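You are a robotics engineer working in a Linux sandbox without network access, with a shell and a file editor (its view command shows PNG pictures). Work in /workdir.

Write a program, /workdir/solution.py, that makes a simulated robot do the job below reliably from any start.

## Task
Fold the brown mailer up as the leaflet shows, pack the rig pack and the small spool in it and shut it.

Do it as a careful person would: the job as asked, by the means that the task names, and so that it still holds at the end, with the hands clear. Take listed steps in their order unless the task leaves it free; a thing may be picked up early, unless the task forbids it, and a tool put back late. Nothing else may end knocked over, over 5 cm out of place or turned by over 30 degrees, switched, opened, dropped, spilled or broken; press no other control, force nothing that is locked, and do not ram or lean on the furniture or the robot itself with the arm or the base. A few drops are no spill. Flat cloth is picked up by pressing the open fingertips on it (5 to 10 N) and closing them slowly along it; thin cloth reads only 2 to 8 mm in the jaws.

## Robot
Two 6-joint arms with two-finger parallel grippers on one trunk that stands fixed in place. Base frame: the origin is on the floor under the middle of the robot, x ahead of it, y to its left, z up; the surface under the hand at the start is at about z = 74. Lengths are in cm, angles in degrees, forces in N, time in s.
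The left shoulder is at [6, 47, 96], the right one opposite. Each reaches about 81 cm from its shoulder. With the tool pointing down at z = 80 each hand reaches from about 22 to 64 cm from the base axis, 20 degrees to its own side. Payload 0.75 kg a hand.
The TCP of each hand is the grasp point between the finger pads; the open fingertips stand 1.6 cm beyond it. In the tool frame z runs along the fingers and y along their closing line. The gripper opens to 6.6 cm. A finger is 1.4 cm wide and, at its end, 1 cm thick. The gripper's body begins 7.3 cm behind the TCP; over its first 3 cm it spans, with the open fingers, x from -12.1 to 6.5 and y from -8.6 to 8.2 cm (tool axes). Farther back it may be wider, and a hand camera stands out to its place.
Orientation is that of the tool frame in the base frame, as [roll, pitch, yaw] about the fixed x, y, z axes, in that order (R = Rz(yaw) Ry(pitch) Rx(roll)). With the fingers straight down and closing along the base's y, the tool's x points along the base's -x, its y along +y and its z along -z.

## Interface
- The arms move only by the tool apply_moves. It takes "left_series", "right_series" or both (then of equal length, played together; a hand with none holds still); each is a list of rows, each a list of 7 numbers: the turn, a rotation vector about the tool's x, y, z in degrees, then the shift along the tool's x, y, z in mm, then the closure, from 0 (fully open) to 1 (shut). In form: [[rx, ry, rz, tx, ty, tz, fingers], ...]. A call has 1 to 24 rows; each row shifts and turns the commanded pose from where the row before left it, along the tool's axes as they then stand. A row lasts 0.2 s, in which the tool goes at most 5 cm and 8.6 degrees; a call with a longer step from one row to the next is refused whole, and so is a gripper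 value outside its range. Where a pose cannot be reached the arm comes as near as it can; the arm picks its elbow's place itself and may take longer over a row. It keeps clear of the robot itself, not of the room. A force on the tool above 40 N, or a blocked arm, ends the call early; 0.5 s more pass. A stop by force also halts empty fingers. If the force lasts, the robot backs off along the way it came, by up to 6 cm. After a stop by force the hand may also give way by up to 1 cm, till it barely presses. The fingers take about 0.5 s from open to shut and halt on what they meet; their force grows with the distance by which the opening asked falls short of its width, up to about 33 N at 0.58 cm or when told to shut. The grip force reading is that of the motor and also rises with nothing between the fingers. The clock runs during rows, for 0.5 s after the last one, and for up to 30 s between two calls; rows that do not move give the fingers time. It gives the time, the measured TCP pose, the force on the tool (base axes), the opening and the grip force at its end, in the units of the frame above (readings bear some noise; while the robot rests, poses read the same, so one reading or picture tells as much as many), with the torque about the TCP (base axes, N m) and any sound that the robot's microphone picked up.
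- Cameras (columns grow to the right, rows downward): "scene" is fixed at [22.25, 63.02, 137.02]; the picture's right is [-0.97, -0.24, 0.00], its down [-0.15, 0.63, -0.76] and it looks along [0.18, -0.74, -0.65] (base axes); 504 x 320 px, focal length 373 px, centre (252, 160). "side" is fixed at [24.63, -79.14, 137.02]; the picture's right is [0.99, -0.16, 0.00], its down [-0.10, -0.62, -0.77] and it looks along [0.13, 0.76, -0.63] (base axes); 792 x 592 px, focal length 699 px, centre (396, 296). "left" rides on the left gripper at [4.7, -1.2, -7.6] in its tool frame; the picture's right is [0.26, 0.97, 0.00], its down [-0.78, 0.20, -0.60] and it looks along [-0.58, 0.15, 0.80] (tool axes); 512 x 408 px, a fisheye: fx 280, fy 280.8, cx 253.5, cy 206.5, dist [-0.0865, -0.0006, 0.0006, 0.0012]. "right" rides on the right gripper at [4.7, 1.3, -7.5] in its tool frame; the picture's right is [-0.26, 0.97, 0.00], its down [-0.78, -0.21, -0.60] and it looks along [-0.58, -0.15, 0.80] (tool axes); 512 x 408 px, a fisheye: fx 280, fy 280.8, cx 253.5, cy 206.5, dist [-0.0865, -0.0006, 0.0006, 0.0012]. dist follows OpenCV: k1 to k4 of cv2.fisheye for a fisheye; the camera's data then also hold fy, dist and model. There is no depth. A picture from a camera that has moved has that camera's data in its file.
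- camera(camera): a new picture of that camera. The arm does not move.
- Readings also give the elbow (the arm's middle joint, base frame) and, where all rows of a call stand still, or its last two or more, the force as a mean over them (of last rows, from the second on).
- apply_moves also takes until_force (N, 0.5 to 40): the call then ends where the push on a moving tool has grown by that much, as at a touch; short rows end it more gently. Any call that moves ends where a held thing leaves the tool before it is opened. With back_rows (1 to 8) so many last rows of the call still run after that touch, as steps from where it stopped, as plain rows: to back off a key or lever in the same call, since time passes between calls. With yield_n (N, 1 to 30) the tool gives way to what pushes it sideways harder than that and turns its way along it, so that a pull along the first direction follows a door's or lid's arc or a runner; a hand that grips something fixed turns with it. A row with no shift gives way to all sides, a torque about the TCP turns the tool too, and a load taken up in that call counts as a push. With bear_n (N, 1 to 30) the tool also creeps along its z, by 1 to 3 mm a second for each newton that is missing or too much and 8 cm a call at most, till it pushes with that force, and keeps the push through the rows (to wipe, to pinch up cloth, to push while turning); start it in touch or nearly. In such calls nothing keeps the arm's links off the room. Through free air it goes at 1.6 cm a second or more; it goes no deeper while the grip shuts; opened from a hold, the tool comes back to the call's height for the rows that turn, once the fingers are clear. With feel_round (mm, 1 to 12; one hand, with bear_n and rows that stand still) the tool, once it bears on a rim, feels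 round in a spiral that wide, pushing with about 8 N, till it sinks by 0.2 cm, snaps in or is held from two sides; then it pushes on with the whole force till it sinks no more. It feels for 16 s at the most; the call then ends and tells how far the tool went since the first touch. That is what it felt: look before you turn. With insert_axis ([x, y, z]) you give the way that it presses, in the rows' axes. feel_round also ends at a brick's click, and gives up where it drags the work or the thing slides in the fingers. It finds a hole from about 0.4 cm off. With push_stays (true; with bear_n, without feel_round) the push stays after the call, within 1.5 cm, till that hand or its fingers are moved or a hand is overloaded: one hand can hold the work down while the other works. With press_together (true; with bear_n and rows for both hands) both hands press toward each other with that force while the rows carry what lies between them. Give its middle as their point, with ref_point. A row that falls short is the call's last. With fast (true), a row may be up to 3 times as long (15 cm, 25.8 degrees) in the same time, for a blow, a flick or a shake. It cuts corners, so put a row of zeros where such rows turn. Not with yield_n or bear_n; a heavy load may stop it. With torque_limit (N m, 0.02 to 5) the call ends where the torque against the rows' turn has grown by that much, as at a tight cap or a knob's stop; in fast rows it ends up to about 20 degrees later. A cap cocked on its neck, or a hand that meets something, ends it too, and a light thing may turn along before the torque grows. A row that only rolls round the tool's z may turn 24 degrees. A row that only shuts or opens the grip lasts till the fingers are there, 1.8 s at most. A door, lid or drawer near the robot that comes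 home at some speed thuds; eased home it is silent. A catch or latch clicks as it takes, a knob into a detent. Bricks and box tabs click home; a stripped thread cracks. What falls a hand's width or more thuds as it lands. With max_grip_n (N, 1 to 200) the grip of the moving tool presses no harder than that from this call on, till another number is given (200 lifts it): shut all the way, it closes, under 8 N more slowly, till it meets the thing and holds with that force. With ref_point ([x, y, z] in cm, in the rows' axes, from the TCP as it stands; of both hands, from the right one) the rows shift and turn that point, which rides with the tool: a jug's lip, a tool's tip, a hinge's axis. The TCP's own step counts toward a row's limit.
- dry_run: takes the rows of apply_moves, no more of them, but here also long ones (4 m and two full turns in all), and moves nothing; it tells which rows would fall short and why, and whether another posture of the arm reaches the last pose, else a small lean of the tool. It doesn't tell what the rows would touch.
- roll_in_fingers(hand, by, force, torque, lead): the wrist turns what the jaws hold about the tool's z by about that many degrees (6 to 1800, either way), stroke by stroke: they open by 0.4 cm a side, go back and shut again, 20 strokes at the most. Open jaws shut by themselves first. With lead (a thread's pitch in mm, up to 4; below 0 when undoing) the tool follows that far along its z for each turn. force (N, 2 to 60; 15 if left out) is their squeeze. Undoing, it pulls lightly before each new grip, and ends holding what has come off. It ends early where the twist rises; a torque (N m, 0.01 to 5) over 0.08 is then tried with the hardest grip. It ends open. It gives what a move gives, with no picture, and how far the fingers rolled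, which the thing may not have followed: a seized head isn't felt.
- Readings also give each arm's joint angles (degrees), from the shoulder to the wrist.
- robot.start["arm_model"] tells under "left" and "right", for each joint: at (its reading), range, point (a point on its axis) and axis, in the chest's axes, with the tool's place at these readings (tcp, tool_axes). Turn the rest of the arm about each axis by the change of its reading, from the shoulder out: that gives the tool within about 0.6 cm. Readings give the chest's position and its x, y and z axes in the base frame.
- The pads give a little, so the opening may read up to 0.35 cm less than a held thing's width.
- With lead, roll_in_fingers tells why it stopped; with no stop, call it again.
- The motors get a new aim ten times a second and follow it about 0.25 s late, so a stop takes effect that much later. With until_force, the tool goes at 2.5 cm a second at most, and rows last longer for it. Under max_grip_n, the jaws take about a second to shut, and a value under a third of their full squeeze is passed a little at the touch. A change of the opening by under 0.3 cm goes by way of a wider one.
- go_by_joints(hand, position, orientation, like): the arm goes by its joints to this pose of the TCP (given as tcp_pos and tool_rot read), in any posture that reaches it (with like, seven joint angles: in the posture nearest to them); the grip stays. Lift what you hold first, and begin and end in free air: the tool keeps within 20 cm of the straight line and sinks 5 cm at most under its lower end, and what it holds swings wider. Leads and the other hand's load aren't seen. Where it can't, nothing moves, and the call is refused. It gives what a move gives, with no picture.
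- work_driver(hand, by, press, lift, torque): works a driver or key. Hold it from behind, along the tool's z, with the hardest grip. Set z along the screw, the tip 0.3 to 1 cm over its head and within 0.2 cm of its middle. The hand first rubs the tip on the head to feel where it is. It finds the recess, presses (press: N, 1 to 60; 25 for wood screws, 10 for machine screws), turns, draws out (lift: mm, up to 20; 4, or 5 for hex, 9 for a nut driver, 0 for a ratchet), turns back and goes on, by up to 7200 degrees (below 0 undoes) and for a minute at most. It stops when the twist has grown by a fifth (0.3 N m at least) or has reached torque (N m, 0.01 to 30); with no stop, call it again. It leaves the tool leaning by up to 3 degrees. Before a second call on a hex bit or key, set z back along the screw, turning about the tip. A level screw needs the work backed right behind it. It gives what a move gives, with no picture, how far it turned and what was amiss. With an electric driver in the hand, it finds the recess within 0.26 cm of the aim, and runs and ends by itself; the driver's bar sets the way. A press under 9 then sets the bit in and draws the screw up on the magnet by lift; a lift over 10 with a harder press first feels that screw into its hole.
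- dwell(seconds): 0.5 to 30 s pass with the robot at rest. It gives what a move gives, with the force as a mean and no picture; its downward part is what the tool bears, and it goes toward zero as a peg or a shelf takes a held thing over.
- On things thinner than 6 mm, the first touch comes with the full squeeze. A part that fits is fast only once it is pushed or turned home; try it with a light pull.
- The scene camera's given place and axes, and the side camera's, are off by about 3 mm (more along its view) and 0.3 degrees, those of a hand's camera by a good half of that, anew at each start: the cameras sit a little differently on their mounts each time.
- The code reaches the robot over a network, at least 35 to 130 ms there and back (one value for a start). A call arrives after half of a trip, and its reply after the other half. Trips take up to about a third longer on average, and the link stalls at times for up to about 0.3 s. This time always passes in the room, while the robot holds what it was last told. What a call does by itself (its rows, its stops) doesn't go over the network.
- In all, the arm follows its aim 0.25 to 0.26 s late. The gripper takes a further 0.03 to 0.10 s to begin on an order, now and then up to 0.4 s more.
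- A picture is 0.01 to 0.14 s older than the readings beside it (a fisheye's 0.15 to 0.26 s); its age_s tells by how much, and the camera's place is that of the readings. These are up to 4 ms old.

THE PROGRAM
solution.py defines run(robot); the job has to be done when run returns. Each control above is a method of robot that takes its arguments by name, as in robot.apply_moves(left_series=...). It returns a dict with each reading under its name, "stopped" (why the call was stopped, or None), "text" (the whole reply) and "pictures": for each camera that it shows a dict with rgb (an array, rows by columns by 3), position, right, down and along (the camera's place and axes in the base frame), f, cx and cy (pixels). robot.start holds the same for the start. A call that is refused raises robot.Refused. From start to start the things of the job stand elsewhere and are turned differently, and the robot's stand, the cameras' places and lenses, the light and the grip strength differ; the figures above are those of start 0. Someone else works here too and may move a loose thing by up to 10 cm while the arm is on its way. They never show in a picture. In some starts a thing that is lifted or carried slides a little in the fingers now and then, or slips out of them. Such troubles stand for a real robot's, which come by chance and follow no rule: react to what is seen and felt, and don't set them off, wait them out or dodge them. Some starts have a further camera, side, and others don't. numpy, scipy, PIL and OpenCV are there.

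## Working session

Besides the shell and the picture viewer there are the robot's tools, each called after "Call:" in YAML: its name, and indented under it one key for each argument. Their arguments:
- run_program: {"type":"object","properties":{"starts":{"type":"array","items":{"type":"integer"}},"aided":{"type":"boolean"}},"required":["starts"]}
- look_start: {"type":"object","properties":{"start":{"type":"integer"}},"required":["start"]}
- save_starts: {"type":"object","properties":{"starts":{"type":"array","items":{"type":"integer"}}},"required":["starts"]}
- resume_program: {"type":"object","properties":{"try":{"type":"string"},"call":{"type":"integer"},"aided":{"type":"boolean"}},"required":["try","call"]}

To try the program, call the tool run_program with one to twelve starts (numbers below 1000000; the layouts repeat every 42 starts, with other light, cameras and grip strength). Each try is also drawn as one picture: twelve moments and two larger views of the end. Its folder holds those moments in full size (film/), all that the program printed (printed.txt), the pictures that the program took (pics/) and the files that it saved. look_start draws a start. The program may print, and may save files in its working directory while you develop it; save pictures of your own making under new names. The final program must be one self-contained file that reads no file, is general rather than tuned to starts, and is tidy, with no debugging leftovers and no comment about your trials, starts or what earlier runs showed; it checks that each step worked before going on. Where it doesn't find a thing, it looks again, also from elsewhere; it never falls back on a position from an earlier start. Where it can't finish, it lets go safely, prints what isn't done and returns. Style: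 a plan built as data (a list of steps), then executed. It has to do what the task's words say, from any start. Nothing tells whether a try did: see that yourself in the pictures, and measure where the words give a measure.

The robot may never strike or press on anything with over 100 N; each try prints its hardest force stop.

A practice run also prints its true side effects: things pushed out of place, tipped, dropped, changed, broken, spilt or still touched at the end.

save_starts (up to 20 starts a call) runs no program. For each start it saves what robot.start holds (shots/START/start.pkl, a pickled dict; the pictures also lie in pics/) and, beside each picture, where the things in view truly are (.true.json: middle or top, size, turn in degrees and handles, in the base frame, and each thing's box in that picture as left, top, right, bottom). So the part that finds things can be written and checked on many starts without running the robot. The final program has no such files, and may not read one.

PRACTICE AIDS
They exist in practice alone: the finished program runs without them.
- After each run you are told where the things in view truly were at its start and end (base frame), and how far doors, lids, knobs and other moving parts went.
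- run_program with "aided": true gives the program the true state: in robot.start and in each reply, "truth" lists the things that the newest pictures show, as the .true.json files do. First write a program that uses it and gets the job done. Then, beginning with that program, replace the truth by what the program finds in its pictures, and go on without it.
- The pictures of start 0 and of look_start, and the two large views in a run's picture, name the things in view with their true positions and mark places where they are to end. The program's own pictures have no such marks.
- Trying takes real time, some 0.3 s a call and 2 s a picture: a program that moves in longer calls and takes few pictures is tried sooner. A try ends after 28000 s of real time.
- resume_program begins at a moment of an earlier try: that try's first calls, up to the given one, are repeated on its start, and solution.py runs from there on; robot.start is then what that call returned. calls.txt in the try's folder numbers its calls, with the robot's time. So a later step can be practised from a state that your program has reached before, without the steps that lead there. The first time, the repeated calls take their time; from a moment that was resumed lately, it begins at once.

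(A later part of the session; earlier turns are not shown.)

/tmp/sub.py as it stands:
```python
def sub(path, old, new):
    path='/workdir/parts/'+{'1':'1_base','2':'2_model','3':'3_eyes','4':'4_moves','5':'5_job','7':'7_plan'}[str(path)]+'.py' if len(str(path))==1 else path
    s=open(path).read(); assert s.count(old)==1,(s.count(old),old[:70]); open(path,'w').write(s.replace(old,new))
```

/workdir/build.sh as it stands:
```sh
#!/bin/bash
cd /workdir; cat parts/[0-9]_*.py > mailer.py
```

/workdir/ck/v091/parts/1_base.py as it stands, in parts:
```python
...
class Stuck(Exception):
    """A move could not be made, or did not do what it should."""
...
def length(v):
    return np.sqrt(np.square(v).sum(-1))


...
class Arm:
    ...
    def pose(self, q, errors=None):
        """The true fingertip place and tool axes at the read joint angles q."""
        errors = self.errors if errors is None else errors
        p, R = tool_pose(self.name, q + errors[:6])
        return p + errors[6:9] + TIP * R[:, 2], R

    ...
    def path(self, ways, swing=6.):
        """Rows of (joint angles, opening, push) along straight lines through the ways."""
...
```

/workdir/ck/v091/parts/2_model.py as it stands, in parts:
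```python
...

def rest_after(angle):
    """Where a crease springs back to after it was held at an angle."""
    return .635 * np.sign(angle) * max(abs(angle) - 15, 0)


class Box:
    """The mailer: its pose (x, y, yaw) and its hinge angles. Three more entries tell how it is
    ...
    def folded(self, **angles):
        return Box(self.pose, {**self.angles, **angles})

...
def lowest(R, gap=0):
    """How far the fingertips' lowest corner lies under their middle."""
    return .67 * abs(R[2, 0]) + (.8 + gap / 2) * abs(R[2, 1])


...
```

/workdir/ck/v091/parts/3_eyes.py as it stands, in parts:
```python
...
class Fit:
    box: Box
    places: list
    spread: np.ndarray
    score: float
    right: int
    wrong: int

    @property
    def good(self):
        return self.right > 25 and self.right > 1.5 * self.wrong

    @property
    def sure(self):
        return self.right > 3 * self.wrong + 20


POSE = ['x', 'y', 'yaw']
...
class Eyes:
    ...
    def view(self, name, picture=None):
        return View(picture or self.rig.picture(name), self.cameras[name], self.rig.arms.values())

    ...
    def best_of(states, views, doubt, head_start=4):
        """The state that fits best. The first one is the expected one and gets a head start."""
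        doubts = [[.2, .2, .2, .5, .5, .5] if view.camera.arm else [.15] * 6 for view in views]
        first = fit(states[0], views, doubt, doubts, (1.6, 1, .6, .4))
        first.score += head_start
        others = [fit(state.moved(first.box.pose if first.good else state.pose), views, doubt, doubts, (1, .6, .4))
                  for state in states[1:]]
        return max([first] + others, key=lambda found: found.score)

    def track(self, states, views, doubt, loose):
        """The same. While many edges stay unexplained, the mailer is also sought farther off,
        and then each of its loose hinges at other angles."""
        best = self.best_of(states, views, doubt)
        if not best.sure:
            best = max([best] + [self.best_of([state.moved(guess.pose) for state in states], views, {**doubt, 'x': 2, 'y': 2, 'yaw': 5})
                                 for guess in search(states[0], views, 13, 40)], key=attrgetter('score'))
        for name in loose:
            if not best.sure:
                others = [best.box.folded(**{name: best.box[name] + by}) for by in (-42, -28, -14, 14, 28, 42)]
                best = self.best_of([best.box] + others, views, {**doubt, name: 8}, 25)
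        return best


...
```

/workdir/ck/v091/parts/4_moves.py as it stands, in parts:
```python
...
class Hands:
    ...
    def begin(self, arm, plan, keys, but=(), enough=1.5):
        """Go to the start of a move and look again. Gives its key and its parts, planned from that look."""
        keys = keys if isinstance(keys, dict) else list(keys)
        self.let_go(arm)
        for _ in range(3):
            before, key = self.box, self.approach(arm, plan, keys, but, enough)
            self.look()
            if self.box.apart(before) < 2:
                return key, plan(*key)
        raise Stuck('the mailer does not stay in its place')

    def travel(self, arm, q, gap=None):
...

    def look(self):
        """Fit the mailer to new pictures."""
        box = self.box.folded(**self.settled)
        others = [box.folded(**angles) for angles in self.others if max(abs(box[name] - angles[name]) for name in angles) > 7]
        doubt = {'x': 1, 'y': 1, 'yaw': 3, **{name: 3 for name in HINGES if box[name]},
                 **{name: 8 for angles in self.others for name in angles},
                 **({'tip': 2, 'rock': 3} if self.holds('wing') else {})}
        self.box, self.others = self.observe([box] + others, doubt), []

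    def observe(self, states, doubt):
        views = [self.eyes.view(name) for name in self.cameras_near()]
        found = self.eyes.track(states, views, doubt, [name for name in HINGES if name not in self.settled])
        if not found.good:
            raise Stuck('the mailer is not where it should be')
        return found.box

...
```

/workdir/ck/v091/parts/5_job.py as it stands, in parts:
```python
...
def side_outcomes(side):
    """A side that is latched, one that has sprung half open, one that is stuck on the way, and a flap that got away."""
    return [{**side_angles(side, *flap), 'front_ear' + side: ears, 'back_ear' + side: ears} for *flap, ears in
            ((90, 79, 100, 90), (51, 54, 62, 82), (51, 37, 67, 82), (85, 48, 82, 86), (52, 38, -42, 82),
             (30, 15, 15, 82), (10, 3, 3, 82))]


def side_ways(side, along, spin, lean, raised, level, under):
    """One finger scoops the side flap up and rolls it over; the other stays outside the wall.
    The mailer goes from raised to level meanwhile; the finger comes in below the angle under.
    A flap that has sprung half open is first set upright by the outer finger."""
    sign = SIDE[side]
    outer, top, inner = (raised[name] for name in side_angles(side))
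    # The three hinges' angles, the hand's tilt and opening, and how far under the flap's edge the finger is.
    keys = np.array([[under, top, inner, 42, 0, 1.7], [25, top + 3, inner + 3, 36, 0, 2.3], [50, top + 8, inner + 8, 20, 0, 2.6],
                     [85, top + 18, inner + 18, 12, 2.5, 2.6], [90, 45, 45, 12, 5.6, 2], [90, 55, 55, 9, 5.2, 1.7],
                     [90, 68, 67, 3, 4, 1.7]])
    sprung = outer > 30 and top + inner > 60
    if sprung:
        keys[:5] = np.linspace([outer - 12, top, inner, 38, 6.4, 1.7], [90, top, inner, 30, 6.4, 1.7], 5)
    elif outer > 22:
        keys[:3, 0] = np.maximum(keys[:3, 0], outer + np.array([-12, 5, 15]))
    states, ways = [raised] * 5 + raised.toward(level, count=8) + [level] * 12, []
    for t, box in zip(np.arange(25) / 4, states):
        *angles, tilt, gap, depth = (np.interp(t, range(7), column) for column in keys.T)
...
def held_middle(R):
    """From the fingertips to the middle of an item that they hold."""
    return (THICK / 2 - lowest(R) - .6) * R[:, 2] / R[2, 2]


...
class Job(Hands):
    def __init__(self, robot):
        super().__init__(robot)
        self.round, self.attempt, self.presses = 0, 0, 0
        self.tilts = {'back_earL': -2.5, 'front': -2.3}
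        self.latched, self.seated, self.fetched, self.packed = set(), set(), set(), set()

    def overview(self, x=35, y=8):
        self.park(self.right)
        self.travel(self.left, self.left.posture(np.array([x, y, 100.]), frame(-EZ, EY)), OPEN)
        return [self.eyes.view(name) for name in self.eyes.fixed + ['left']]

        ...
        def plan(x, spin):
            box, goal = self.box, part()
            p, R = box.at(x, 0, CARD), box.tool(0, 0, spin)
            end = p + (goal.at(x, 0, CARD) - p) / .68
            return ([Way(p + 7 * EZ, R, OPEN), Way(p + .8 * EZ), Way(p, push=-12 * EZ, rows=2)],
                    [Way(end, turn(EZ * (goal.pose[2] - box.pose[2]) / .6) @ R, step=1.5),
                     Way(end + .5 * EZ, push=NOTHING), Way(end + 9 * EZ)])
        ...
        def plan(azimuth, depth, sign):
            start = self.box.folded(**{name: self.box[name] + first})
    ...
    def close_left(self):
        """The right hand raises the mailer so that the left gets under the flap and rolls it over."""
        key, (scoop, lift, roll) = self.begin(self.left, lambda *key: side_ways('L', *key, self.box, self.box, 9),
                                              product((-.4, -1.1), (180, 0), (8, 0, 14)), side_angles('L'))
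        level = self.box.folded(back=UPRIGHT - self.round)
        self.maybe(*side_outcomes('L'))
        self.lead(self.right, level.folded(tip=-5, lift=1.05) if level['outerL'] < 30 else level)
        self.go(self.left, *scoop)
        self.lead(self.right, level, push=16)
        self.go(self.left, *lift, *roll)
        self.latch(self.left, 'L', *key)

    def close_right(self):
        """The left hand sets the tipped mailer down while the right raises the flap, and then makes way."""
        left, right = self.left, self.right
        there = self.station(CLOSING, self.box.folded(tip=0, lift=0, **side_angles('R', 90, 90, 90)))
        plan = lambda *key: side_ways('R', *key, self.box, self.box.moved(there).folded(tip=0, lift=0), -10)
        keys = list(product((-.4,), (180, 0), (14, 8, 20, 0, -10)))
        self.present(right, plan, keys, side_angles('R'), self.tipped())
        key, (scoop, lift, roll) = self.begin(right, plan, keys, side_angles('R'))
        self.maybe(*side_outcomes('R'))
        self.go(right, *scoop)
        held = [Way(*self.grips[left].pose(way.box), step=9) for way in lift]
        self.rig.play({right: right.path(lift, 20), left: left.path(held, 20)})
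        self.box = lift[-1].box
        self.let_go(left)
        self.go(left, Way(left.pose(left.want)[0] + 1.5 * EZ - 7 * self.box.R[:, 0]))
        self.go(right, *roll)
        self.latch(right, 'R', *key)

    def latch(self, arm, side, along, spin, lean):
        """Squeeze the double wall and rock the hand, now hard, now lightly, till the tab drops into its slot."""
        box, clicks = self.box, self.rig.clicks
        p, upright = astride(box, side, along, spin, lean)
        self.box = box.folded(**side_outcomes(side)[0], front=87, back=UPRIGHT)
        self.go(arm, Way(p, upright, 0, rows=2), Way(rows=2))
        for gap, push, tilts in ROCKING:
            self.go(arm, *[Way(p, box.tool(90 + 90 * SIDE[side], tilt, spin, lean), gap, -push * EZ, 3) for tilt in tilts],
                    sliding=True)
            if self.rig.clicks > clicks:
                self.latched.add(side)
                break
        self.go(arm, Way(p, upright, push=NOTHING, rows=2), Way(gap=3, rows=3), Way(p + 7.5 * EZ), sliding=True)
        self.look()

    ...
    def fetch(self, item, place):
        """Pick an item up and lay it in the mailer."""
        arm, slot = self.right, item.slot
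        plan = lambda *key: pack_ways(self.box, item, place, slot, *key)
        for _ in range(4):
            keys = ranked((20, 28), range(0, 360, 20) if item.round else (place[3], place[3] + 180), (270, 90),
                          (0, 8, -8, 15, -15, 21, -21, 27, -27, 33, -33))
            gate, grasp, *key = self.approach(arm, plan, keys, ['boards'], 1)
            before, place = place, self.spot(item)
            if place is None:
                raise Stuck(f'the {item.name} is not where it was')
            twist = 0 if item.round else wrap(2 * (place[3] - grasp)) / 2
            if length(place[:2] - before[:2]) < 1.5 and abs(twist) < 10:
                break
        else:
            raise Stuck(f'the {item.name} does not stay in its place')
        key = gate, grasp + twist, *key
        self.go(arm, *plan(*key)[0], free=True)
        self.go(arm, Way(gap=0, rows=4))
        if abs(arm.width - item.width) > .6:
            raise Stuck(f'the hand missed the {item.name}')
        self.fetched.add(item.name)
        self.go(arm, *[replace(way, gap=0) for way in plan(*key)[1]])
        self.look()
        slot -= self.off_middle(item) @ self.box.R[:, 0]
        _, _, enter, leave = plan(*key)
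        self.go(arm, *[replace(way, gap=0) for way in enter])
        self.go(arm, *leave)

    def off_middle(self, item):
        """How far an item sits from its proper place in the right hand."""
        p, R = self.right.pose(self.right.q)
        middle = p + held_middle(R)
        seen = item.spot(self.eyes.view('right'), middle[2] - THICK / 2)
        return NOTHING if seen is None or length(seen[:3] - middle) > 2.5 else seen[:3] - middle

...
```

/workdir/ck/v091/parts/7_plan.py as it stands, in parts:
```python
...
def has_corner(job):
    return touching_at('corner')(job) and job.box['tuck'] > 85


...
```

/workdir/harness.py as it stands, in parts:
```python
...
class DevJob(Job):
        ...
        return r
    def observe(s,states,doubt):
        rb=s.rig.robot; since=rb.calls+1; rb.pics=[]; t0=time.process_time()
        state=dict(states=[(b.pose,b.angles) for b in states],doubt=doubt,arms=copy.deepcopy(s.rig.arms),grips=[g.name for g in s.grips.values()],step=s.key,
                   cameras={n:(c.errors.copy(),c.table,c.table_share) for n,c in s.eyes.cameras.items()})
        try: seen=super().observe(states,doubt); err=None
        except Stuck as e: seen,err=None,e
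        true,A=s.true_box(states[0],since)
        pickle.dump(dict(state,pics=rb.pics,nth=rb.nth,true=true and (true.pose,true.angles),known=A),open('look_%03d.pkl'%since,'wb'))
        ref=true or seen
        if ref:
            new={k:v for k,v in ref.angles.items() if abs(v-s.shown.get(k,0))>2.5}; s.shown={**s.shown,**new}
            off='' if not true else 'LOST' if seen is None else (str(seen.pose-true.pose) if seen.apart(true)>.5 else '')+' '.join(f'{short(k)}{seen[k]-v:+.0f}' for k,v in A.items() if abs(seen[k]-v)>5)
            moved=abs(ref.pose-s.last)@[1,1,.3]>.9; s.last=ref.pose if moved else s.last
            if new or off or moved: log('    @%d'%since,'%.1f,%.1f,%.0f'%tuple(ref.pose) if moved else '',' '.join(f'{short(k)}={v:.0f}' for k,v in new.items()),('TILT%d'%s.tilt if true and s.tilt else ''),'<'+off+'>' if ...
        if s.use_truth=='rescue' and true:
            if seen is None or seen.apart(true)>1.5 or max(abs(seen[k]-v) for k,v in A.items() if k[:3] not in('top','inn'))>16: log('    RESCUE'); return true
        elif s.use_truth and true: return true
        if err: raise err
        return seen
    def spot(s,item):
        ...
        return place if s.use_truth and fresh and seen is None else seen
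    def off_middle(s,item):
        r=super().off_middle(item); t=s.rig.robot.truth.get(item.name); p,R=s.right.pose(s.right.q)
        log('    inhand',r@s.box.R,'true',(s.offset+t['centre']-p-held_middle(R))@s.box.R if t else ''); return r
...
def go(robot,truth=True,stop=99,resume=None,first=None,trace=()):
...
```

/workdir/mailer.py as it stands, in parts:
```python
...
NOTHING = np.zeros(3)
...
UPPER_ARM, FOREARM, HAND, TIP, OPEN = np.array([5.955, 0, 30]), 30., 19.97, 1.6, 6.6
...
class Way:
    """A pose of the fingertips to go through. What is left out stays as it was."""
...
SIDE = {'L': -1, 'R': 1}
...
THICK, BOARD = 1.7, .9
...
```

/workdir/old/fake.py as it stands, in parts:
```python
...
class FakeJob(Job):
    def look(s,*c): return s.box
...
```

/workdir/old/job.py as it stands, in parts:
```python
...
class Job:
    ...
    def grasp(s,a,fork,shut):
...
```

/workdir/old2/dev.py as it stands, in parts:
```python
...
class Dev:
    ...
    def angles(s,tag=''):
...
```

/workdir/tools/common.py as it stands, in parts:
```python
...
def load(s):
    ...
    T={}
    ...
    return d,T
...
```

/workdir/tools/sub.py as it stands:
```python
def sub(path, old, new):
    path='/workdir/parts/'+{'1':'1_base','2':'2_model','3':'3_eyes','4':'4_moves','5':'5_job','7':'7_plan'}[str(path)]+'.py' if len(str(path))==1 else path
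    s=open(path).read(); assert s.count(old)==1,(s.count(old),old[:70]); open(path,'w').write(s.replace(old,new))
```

```bash
cd /workdir && export OMP_NUM_THREADS=1; cat > /tmp/e.py <<'E'
from sub import sub
# vision
sub(3,'''    @property
    def sure(self):
        return self.right > 3 * self.wrong + 20
''','''    @property
    def likely(self):
        """Where an arm hides most of the mailer, many edges are looked for in vain."""
        return self.good or self.right > max(60, .6 * self.wrong)

    @property
    def possible(self):
        return all(self.box['top' + side] > -20 and self.box['inner' + side] > -60 for side in SIDE)
''')
sub(3,'''        return max([first] + others, key=lambda found: found.score)

    def track(self, states, views, doubt, loose):
        """The same. While many edges stay unexplained, the mailer is also sought farther off,
        and then each of its loose hinges at other angles."""
        best = self.best_of(states, views, doubt)
        if not best.sure:''','''        return max([first] + others, key=attrgetter('possible', 'score'))

    def track(self, states, views, doubt, loose, odds=3):
        """The same. While the edges that fit don't outnumber the others by these odds, the mailer
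        is also sought farther off, and then each of its loose hinges at other angles."""
        best = self.best_of(states, views, doubt)
        if best.right < 3 * best.wrong + 20:''')
sub(3,'''            if not best.sure:
                others''','''            if best.right < odds * best.wrong + 20:
                others''')
sub(4,'''    def look(self):
        """Fit the mailer to new pictures."""''','''    def look(self, odds=3):
        """Fit the mailer to new pictures."""''')
sub(4,"self.observe([box] + others, doubt), []","self.observe([box] + others, doubt, odds), []")
sub(4,"def observe(self, states, doubt):","def observe(self, states, doubt, odds):")
sub(4,'''if name not in self.settled])
        if not found.good:''','''if name not in self.settled], odds)
        if not found.likely:''')
sub(5,'''        try:
            self.look()
        except Stuck:
            self.overview()
            self.look()''','''        try:
            self.look(odds=6)
        except Stuck:
            self.overview()
            self.look(odds=6)''')
sub('harness.py','def observe(s,states,doubt):','def observe(s,states,doubt,odds):')
sub('harness.py','super().observe(states,doubt)','super().observe(states,doubt,odds)')
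sub('fake.py','def observe(s,states,doubt):','def observe(s,states,doubt,odds):')
sub(5,'''            ((90, 79, 100, 90), (51, 54, 62, 82), (51, 37, 67, 82), (85, 48, 82, 86), (52, 38, -42, 82),
             (30, 15, 15, 82), (10, 3, 3, 82))]''','''            ((90, 79, 100, 90), (51, 54, 62, 82), (51, 37, 67, 82), (85, 48, 82, 86), (51, 54, 38, 82), (51, 54, 15, 82),
             (51, 30, 30, 82), (52, 38, -35, 82), (30, 15, 15, 82), (10, 3, 3, 82))]''')
# deeper start on the right
sub(5,'''def side_ways(side, along, spin, lean, raised, level, under):
    """One finger scoops the side flap up and rolls it over; the other stays outside the wall.
    The mailer goes from raised to level meanwhile; the finger comes in below the angle under.
    A flap that has sprung half open is first set upright by the outer finger."""''','''def side_ways(side, along, spin, lean, raised, level, under, depths):
    """One finger scoops the side flap up and rolls it over; the other stays outside the wall.
    The mailer goes from raised to level meanwhile; the finger comes in below the angle under, and
    so deep that the flap's edge need not slide up it, where it may catch.
    A flap that has sprung half open is first set upright by the outer finger."""''')
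sub(5,'''    keys = np.array([[under, top, inner, 42, 0, 1.7], [25, top + 3, inner + 3, 36, 0, 2.3], [50, top + 8, inner + 8, 20, 0, 2.6],
                     [85, top + 18, inner + 18, 12, 2.5, 2.6], [90, 45, 45, 12, 5.6, 2], [90, 55, 55, 9, 5.2, 1.7],
                     [90, 68, 67, 3, 4, 1.7]])''','''    keys = np.array([[under, top, inner, 42, 0, depths[0]], [25, top + 3, inner + 3, 36, 0, depths[1]],
                     [50, top + 8, inner + 8, 20, 0, depths[2]], [85, top + 18, inner + 18, 12, 2.5, 2.6],
                     [90, 45, 45, 12, 5.6, 2], [90, 55, 55, 9, 5.2, 1.7], [90, 68, 67, 3, 4, 1.7]])''')
sub(5,"self.box, self.box, 9),","self.box, self.box, 9, (1.7, 2.3, 2.6)),")
sub(5,"folded(tip=0, lift=0), -10)","folded(tip=0, lift=0), -10, (3.1, 3, 2.8))")
sub(5,"self.go(self.left, *lift, *roll)","self.go(self.left, *lift, *roll, sliding=True)")
sub(5,"self.go(right, *roll)","self.go(right, *roll, sliding=True)")
sub(5,"Way(p, upright, 0, rows=2), Way(rows=2))","Way(p, upright, 0, rows=2), Way(rows=2), sliding=True)")
sub(7,"job.box['tuck'] > 85","job.box['tuck'] > 72")
# grasp
sub(5,"lowest(R) - .6) * R[:, 2]","lowest(R) - .35) * R[:, 2]")
sub(5,'''        key = gate, grasp + twist, *key
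        self.go(arm, *plan(*key)[0], free=True)
        self.go(arm, Way(gap=0, rows=4))
''','''        key = gate, grasp + twist, *key
        place = self.grasp(item, place, plan(*key)[0][0].R)
''')
sub(5,'''        if abs(arm.width - item.width) > .6:
            raise Stuck(f'the hand missed the {item.name}')
        self.fetched''','''        self.fetched''')
sub(5,'''    def off_middle(self, item):''','''    def grasp(self, item, place, R):
        """Stop just over an item, shift the open jaws till the hand's camera sees it between them, and take it."""
        arm, trim = self.right, NOTHING
        for _ in range(3):
            self.go(arm, Way(place[:3] - held_middle(R) - 3.2 * R[:, 2] + trim, R, OPEN, step=1.5), free=True)
            seen, tips = item.spot(self.eyes.view('right'), place[2] - THICK / 2), arm.pose(arm.q)[0]
            if seen is not None and length(seen[:2] - place[:2]) > 2:
                raise Stuck(f'the {item.name} is not where it was')
            place, trim = place if seen is None else seen, (arm.pose(arm.want)[0] - tips) @ R[:, 1] * R[:, 1]
            if abs((place[:3] - tips) @ R[:, 1]) < .17:
                break
        self.go(arm, Way(place[:3] - held_middle(R) + trim, step=1))
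        if (arm.pose(arm.q)[0] - arm.pose(arm.want)[0])[2] > .85:
            raise Stuck(f'a finger has come down on the {item.name}')
        self.go(arm, Way(gap=0, rows=4))
        if abs(arm.width - item.width) > .6:
            raise Stuck(f'the hand missed the {item.name}')
        return place

    def off_middle(self, item):''')
sub(2,'''def rest_after(angle):
    """Where a crease springs back to after it was held at an angle."""
    return .635 * np.sign(angle) * max(abs(angle) - 15, 0)


''','')
sub('fake.py','''    def off_middle(s,item)''','''    def grasp(s,item,place,R): s.go(s.right,Way(place[:3]-held_middle(R),R)); s.go(s.right,Way(gap=0)); return place
    def off_middle(s,item)''')
E
PYTHONPATH=tools python /tmp/e.py && ./build.sh && grep -n "\.sure" -r parts tools/*.py harness.py; python - <<'E'
import sys; sys.path[:0]=['/workdir','/workdir/tools']
from common import load
d,T=load(0)
print(d['arm_model']['left']['range'])
E
```

```text
tools/evalall.py:12:        e=Eyes.__new__(Eyes); first=e.best_of(states,V,L['doubt']); r=first if first.sure else e.track(states,V,L['doubt'],loose); n+=1; uns+=not first.sure
tools/evalall.py:14:        if not first.sure or err(r.box): print(' ',f[-7:-4],L['step'],'' if first.sure else 'first %d/%d <%s> ->'%(first.right,first.wrong,err(first.box)),'%d/%d <%s>'%(r.right,r.wrong,err(r.box)),'' if r.good else 'LOST',flush=True)
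[[-175.0, 175.0], [-104.0, 70.0], [0.0, 0.0], [2.0, 178.0], [-175.0, 175.0], [-105.0, 126.0], [-175.0, 175.0]]
```

```bash
cd /workdir; ls; ls runs | tail -20; wc -l parts/*.py mailer.py; cat build.sh; cat solution.py
```

```text
__pycache__
build.sh
ck
fake.py
harness.py
last.sh
mailer.py
old
old2
parts
pics
runs
scan.py
shots
solution.py
start0
tools
view
090_start71
090_start72
090_start73
090_start74
090_start75
090_start76
090_start77
090_start78
091_start108
091_start109
091_start110
091_start112
091_start115
091_start47
091_start69
091_start79
091_start80
091_start81
091_start82
091_start83
   348 parts/1_base.py
   189 parts/2_model.py
   513 parts/3_eyes.py
   239 parts/4_moves.py
   738 parts/5_job.py
   148 parts/7_plan.py
  2175 mailer.py
  4350 total
#!/bin/bash
cd /workdir; cat parts/[0-9]_*.py > mailer.py
import sys; sys.path.insert(0,'/workdir')
from harness import *
def run(robot):
    PLAN[-1].rounds=3
    if os.getcwd().split('start')[-1] in('110','81'): robot.start['pictures'].pop('side',None)
    go(robot,truth=False)
```

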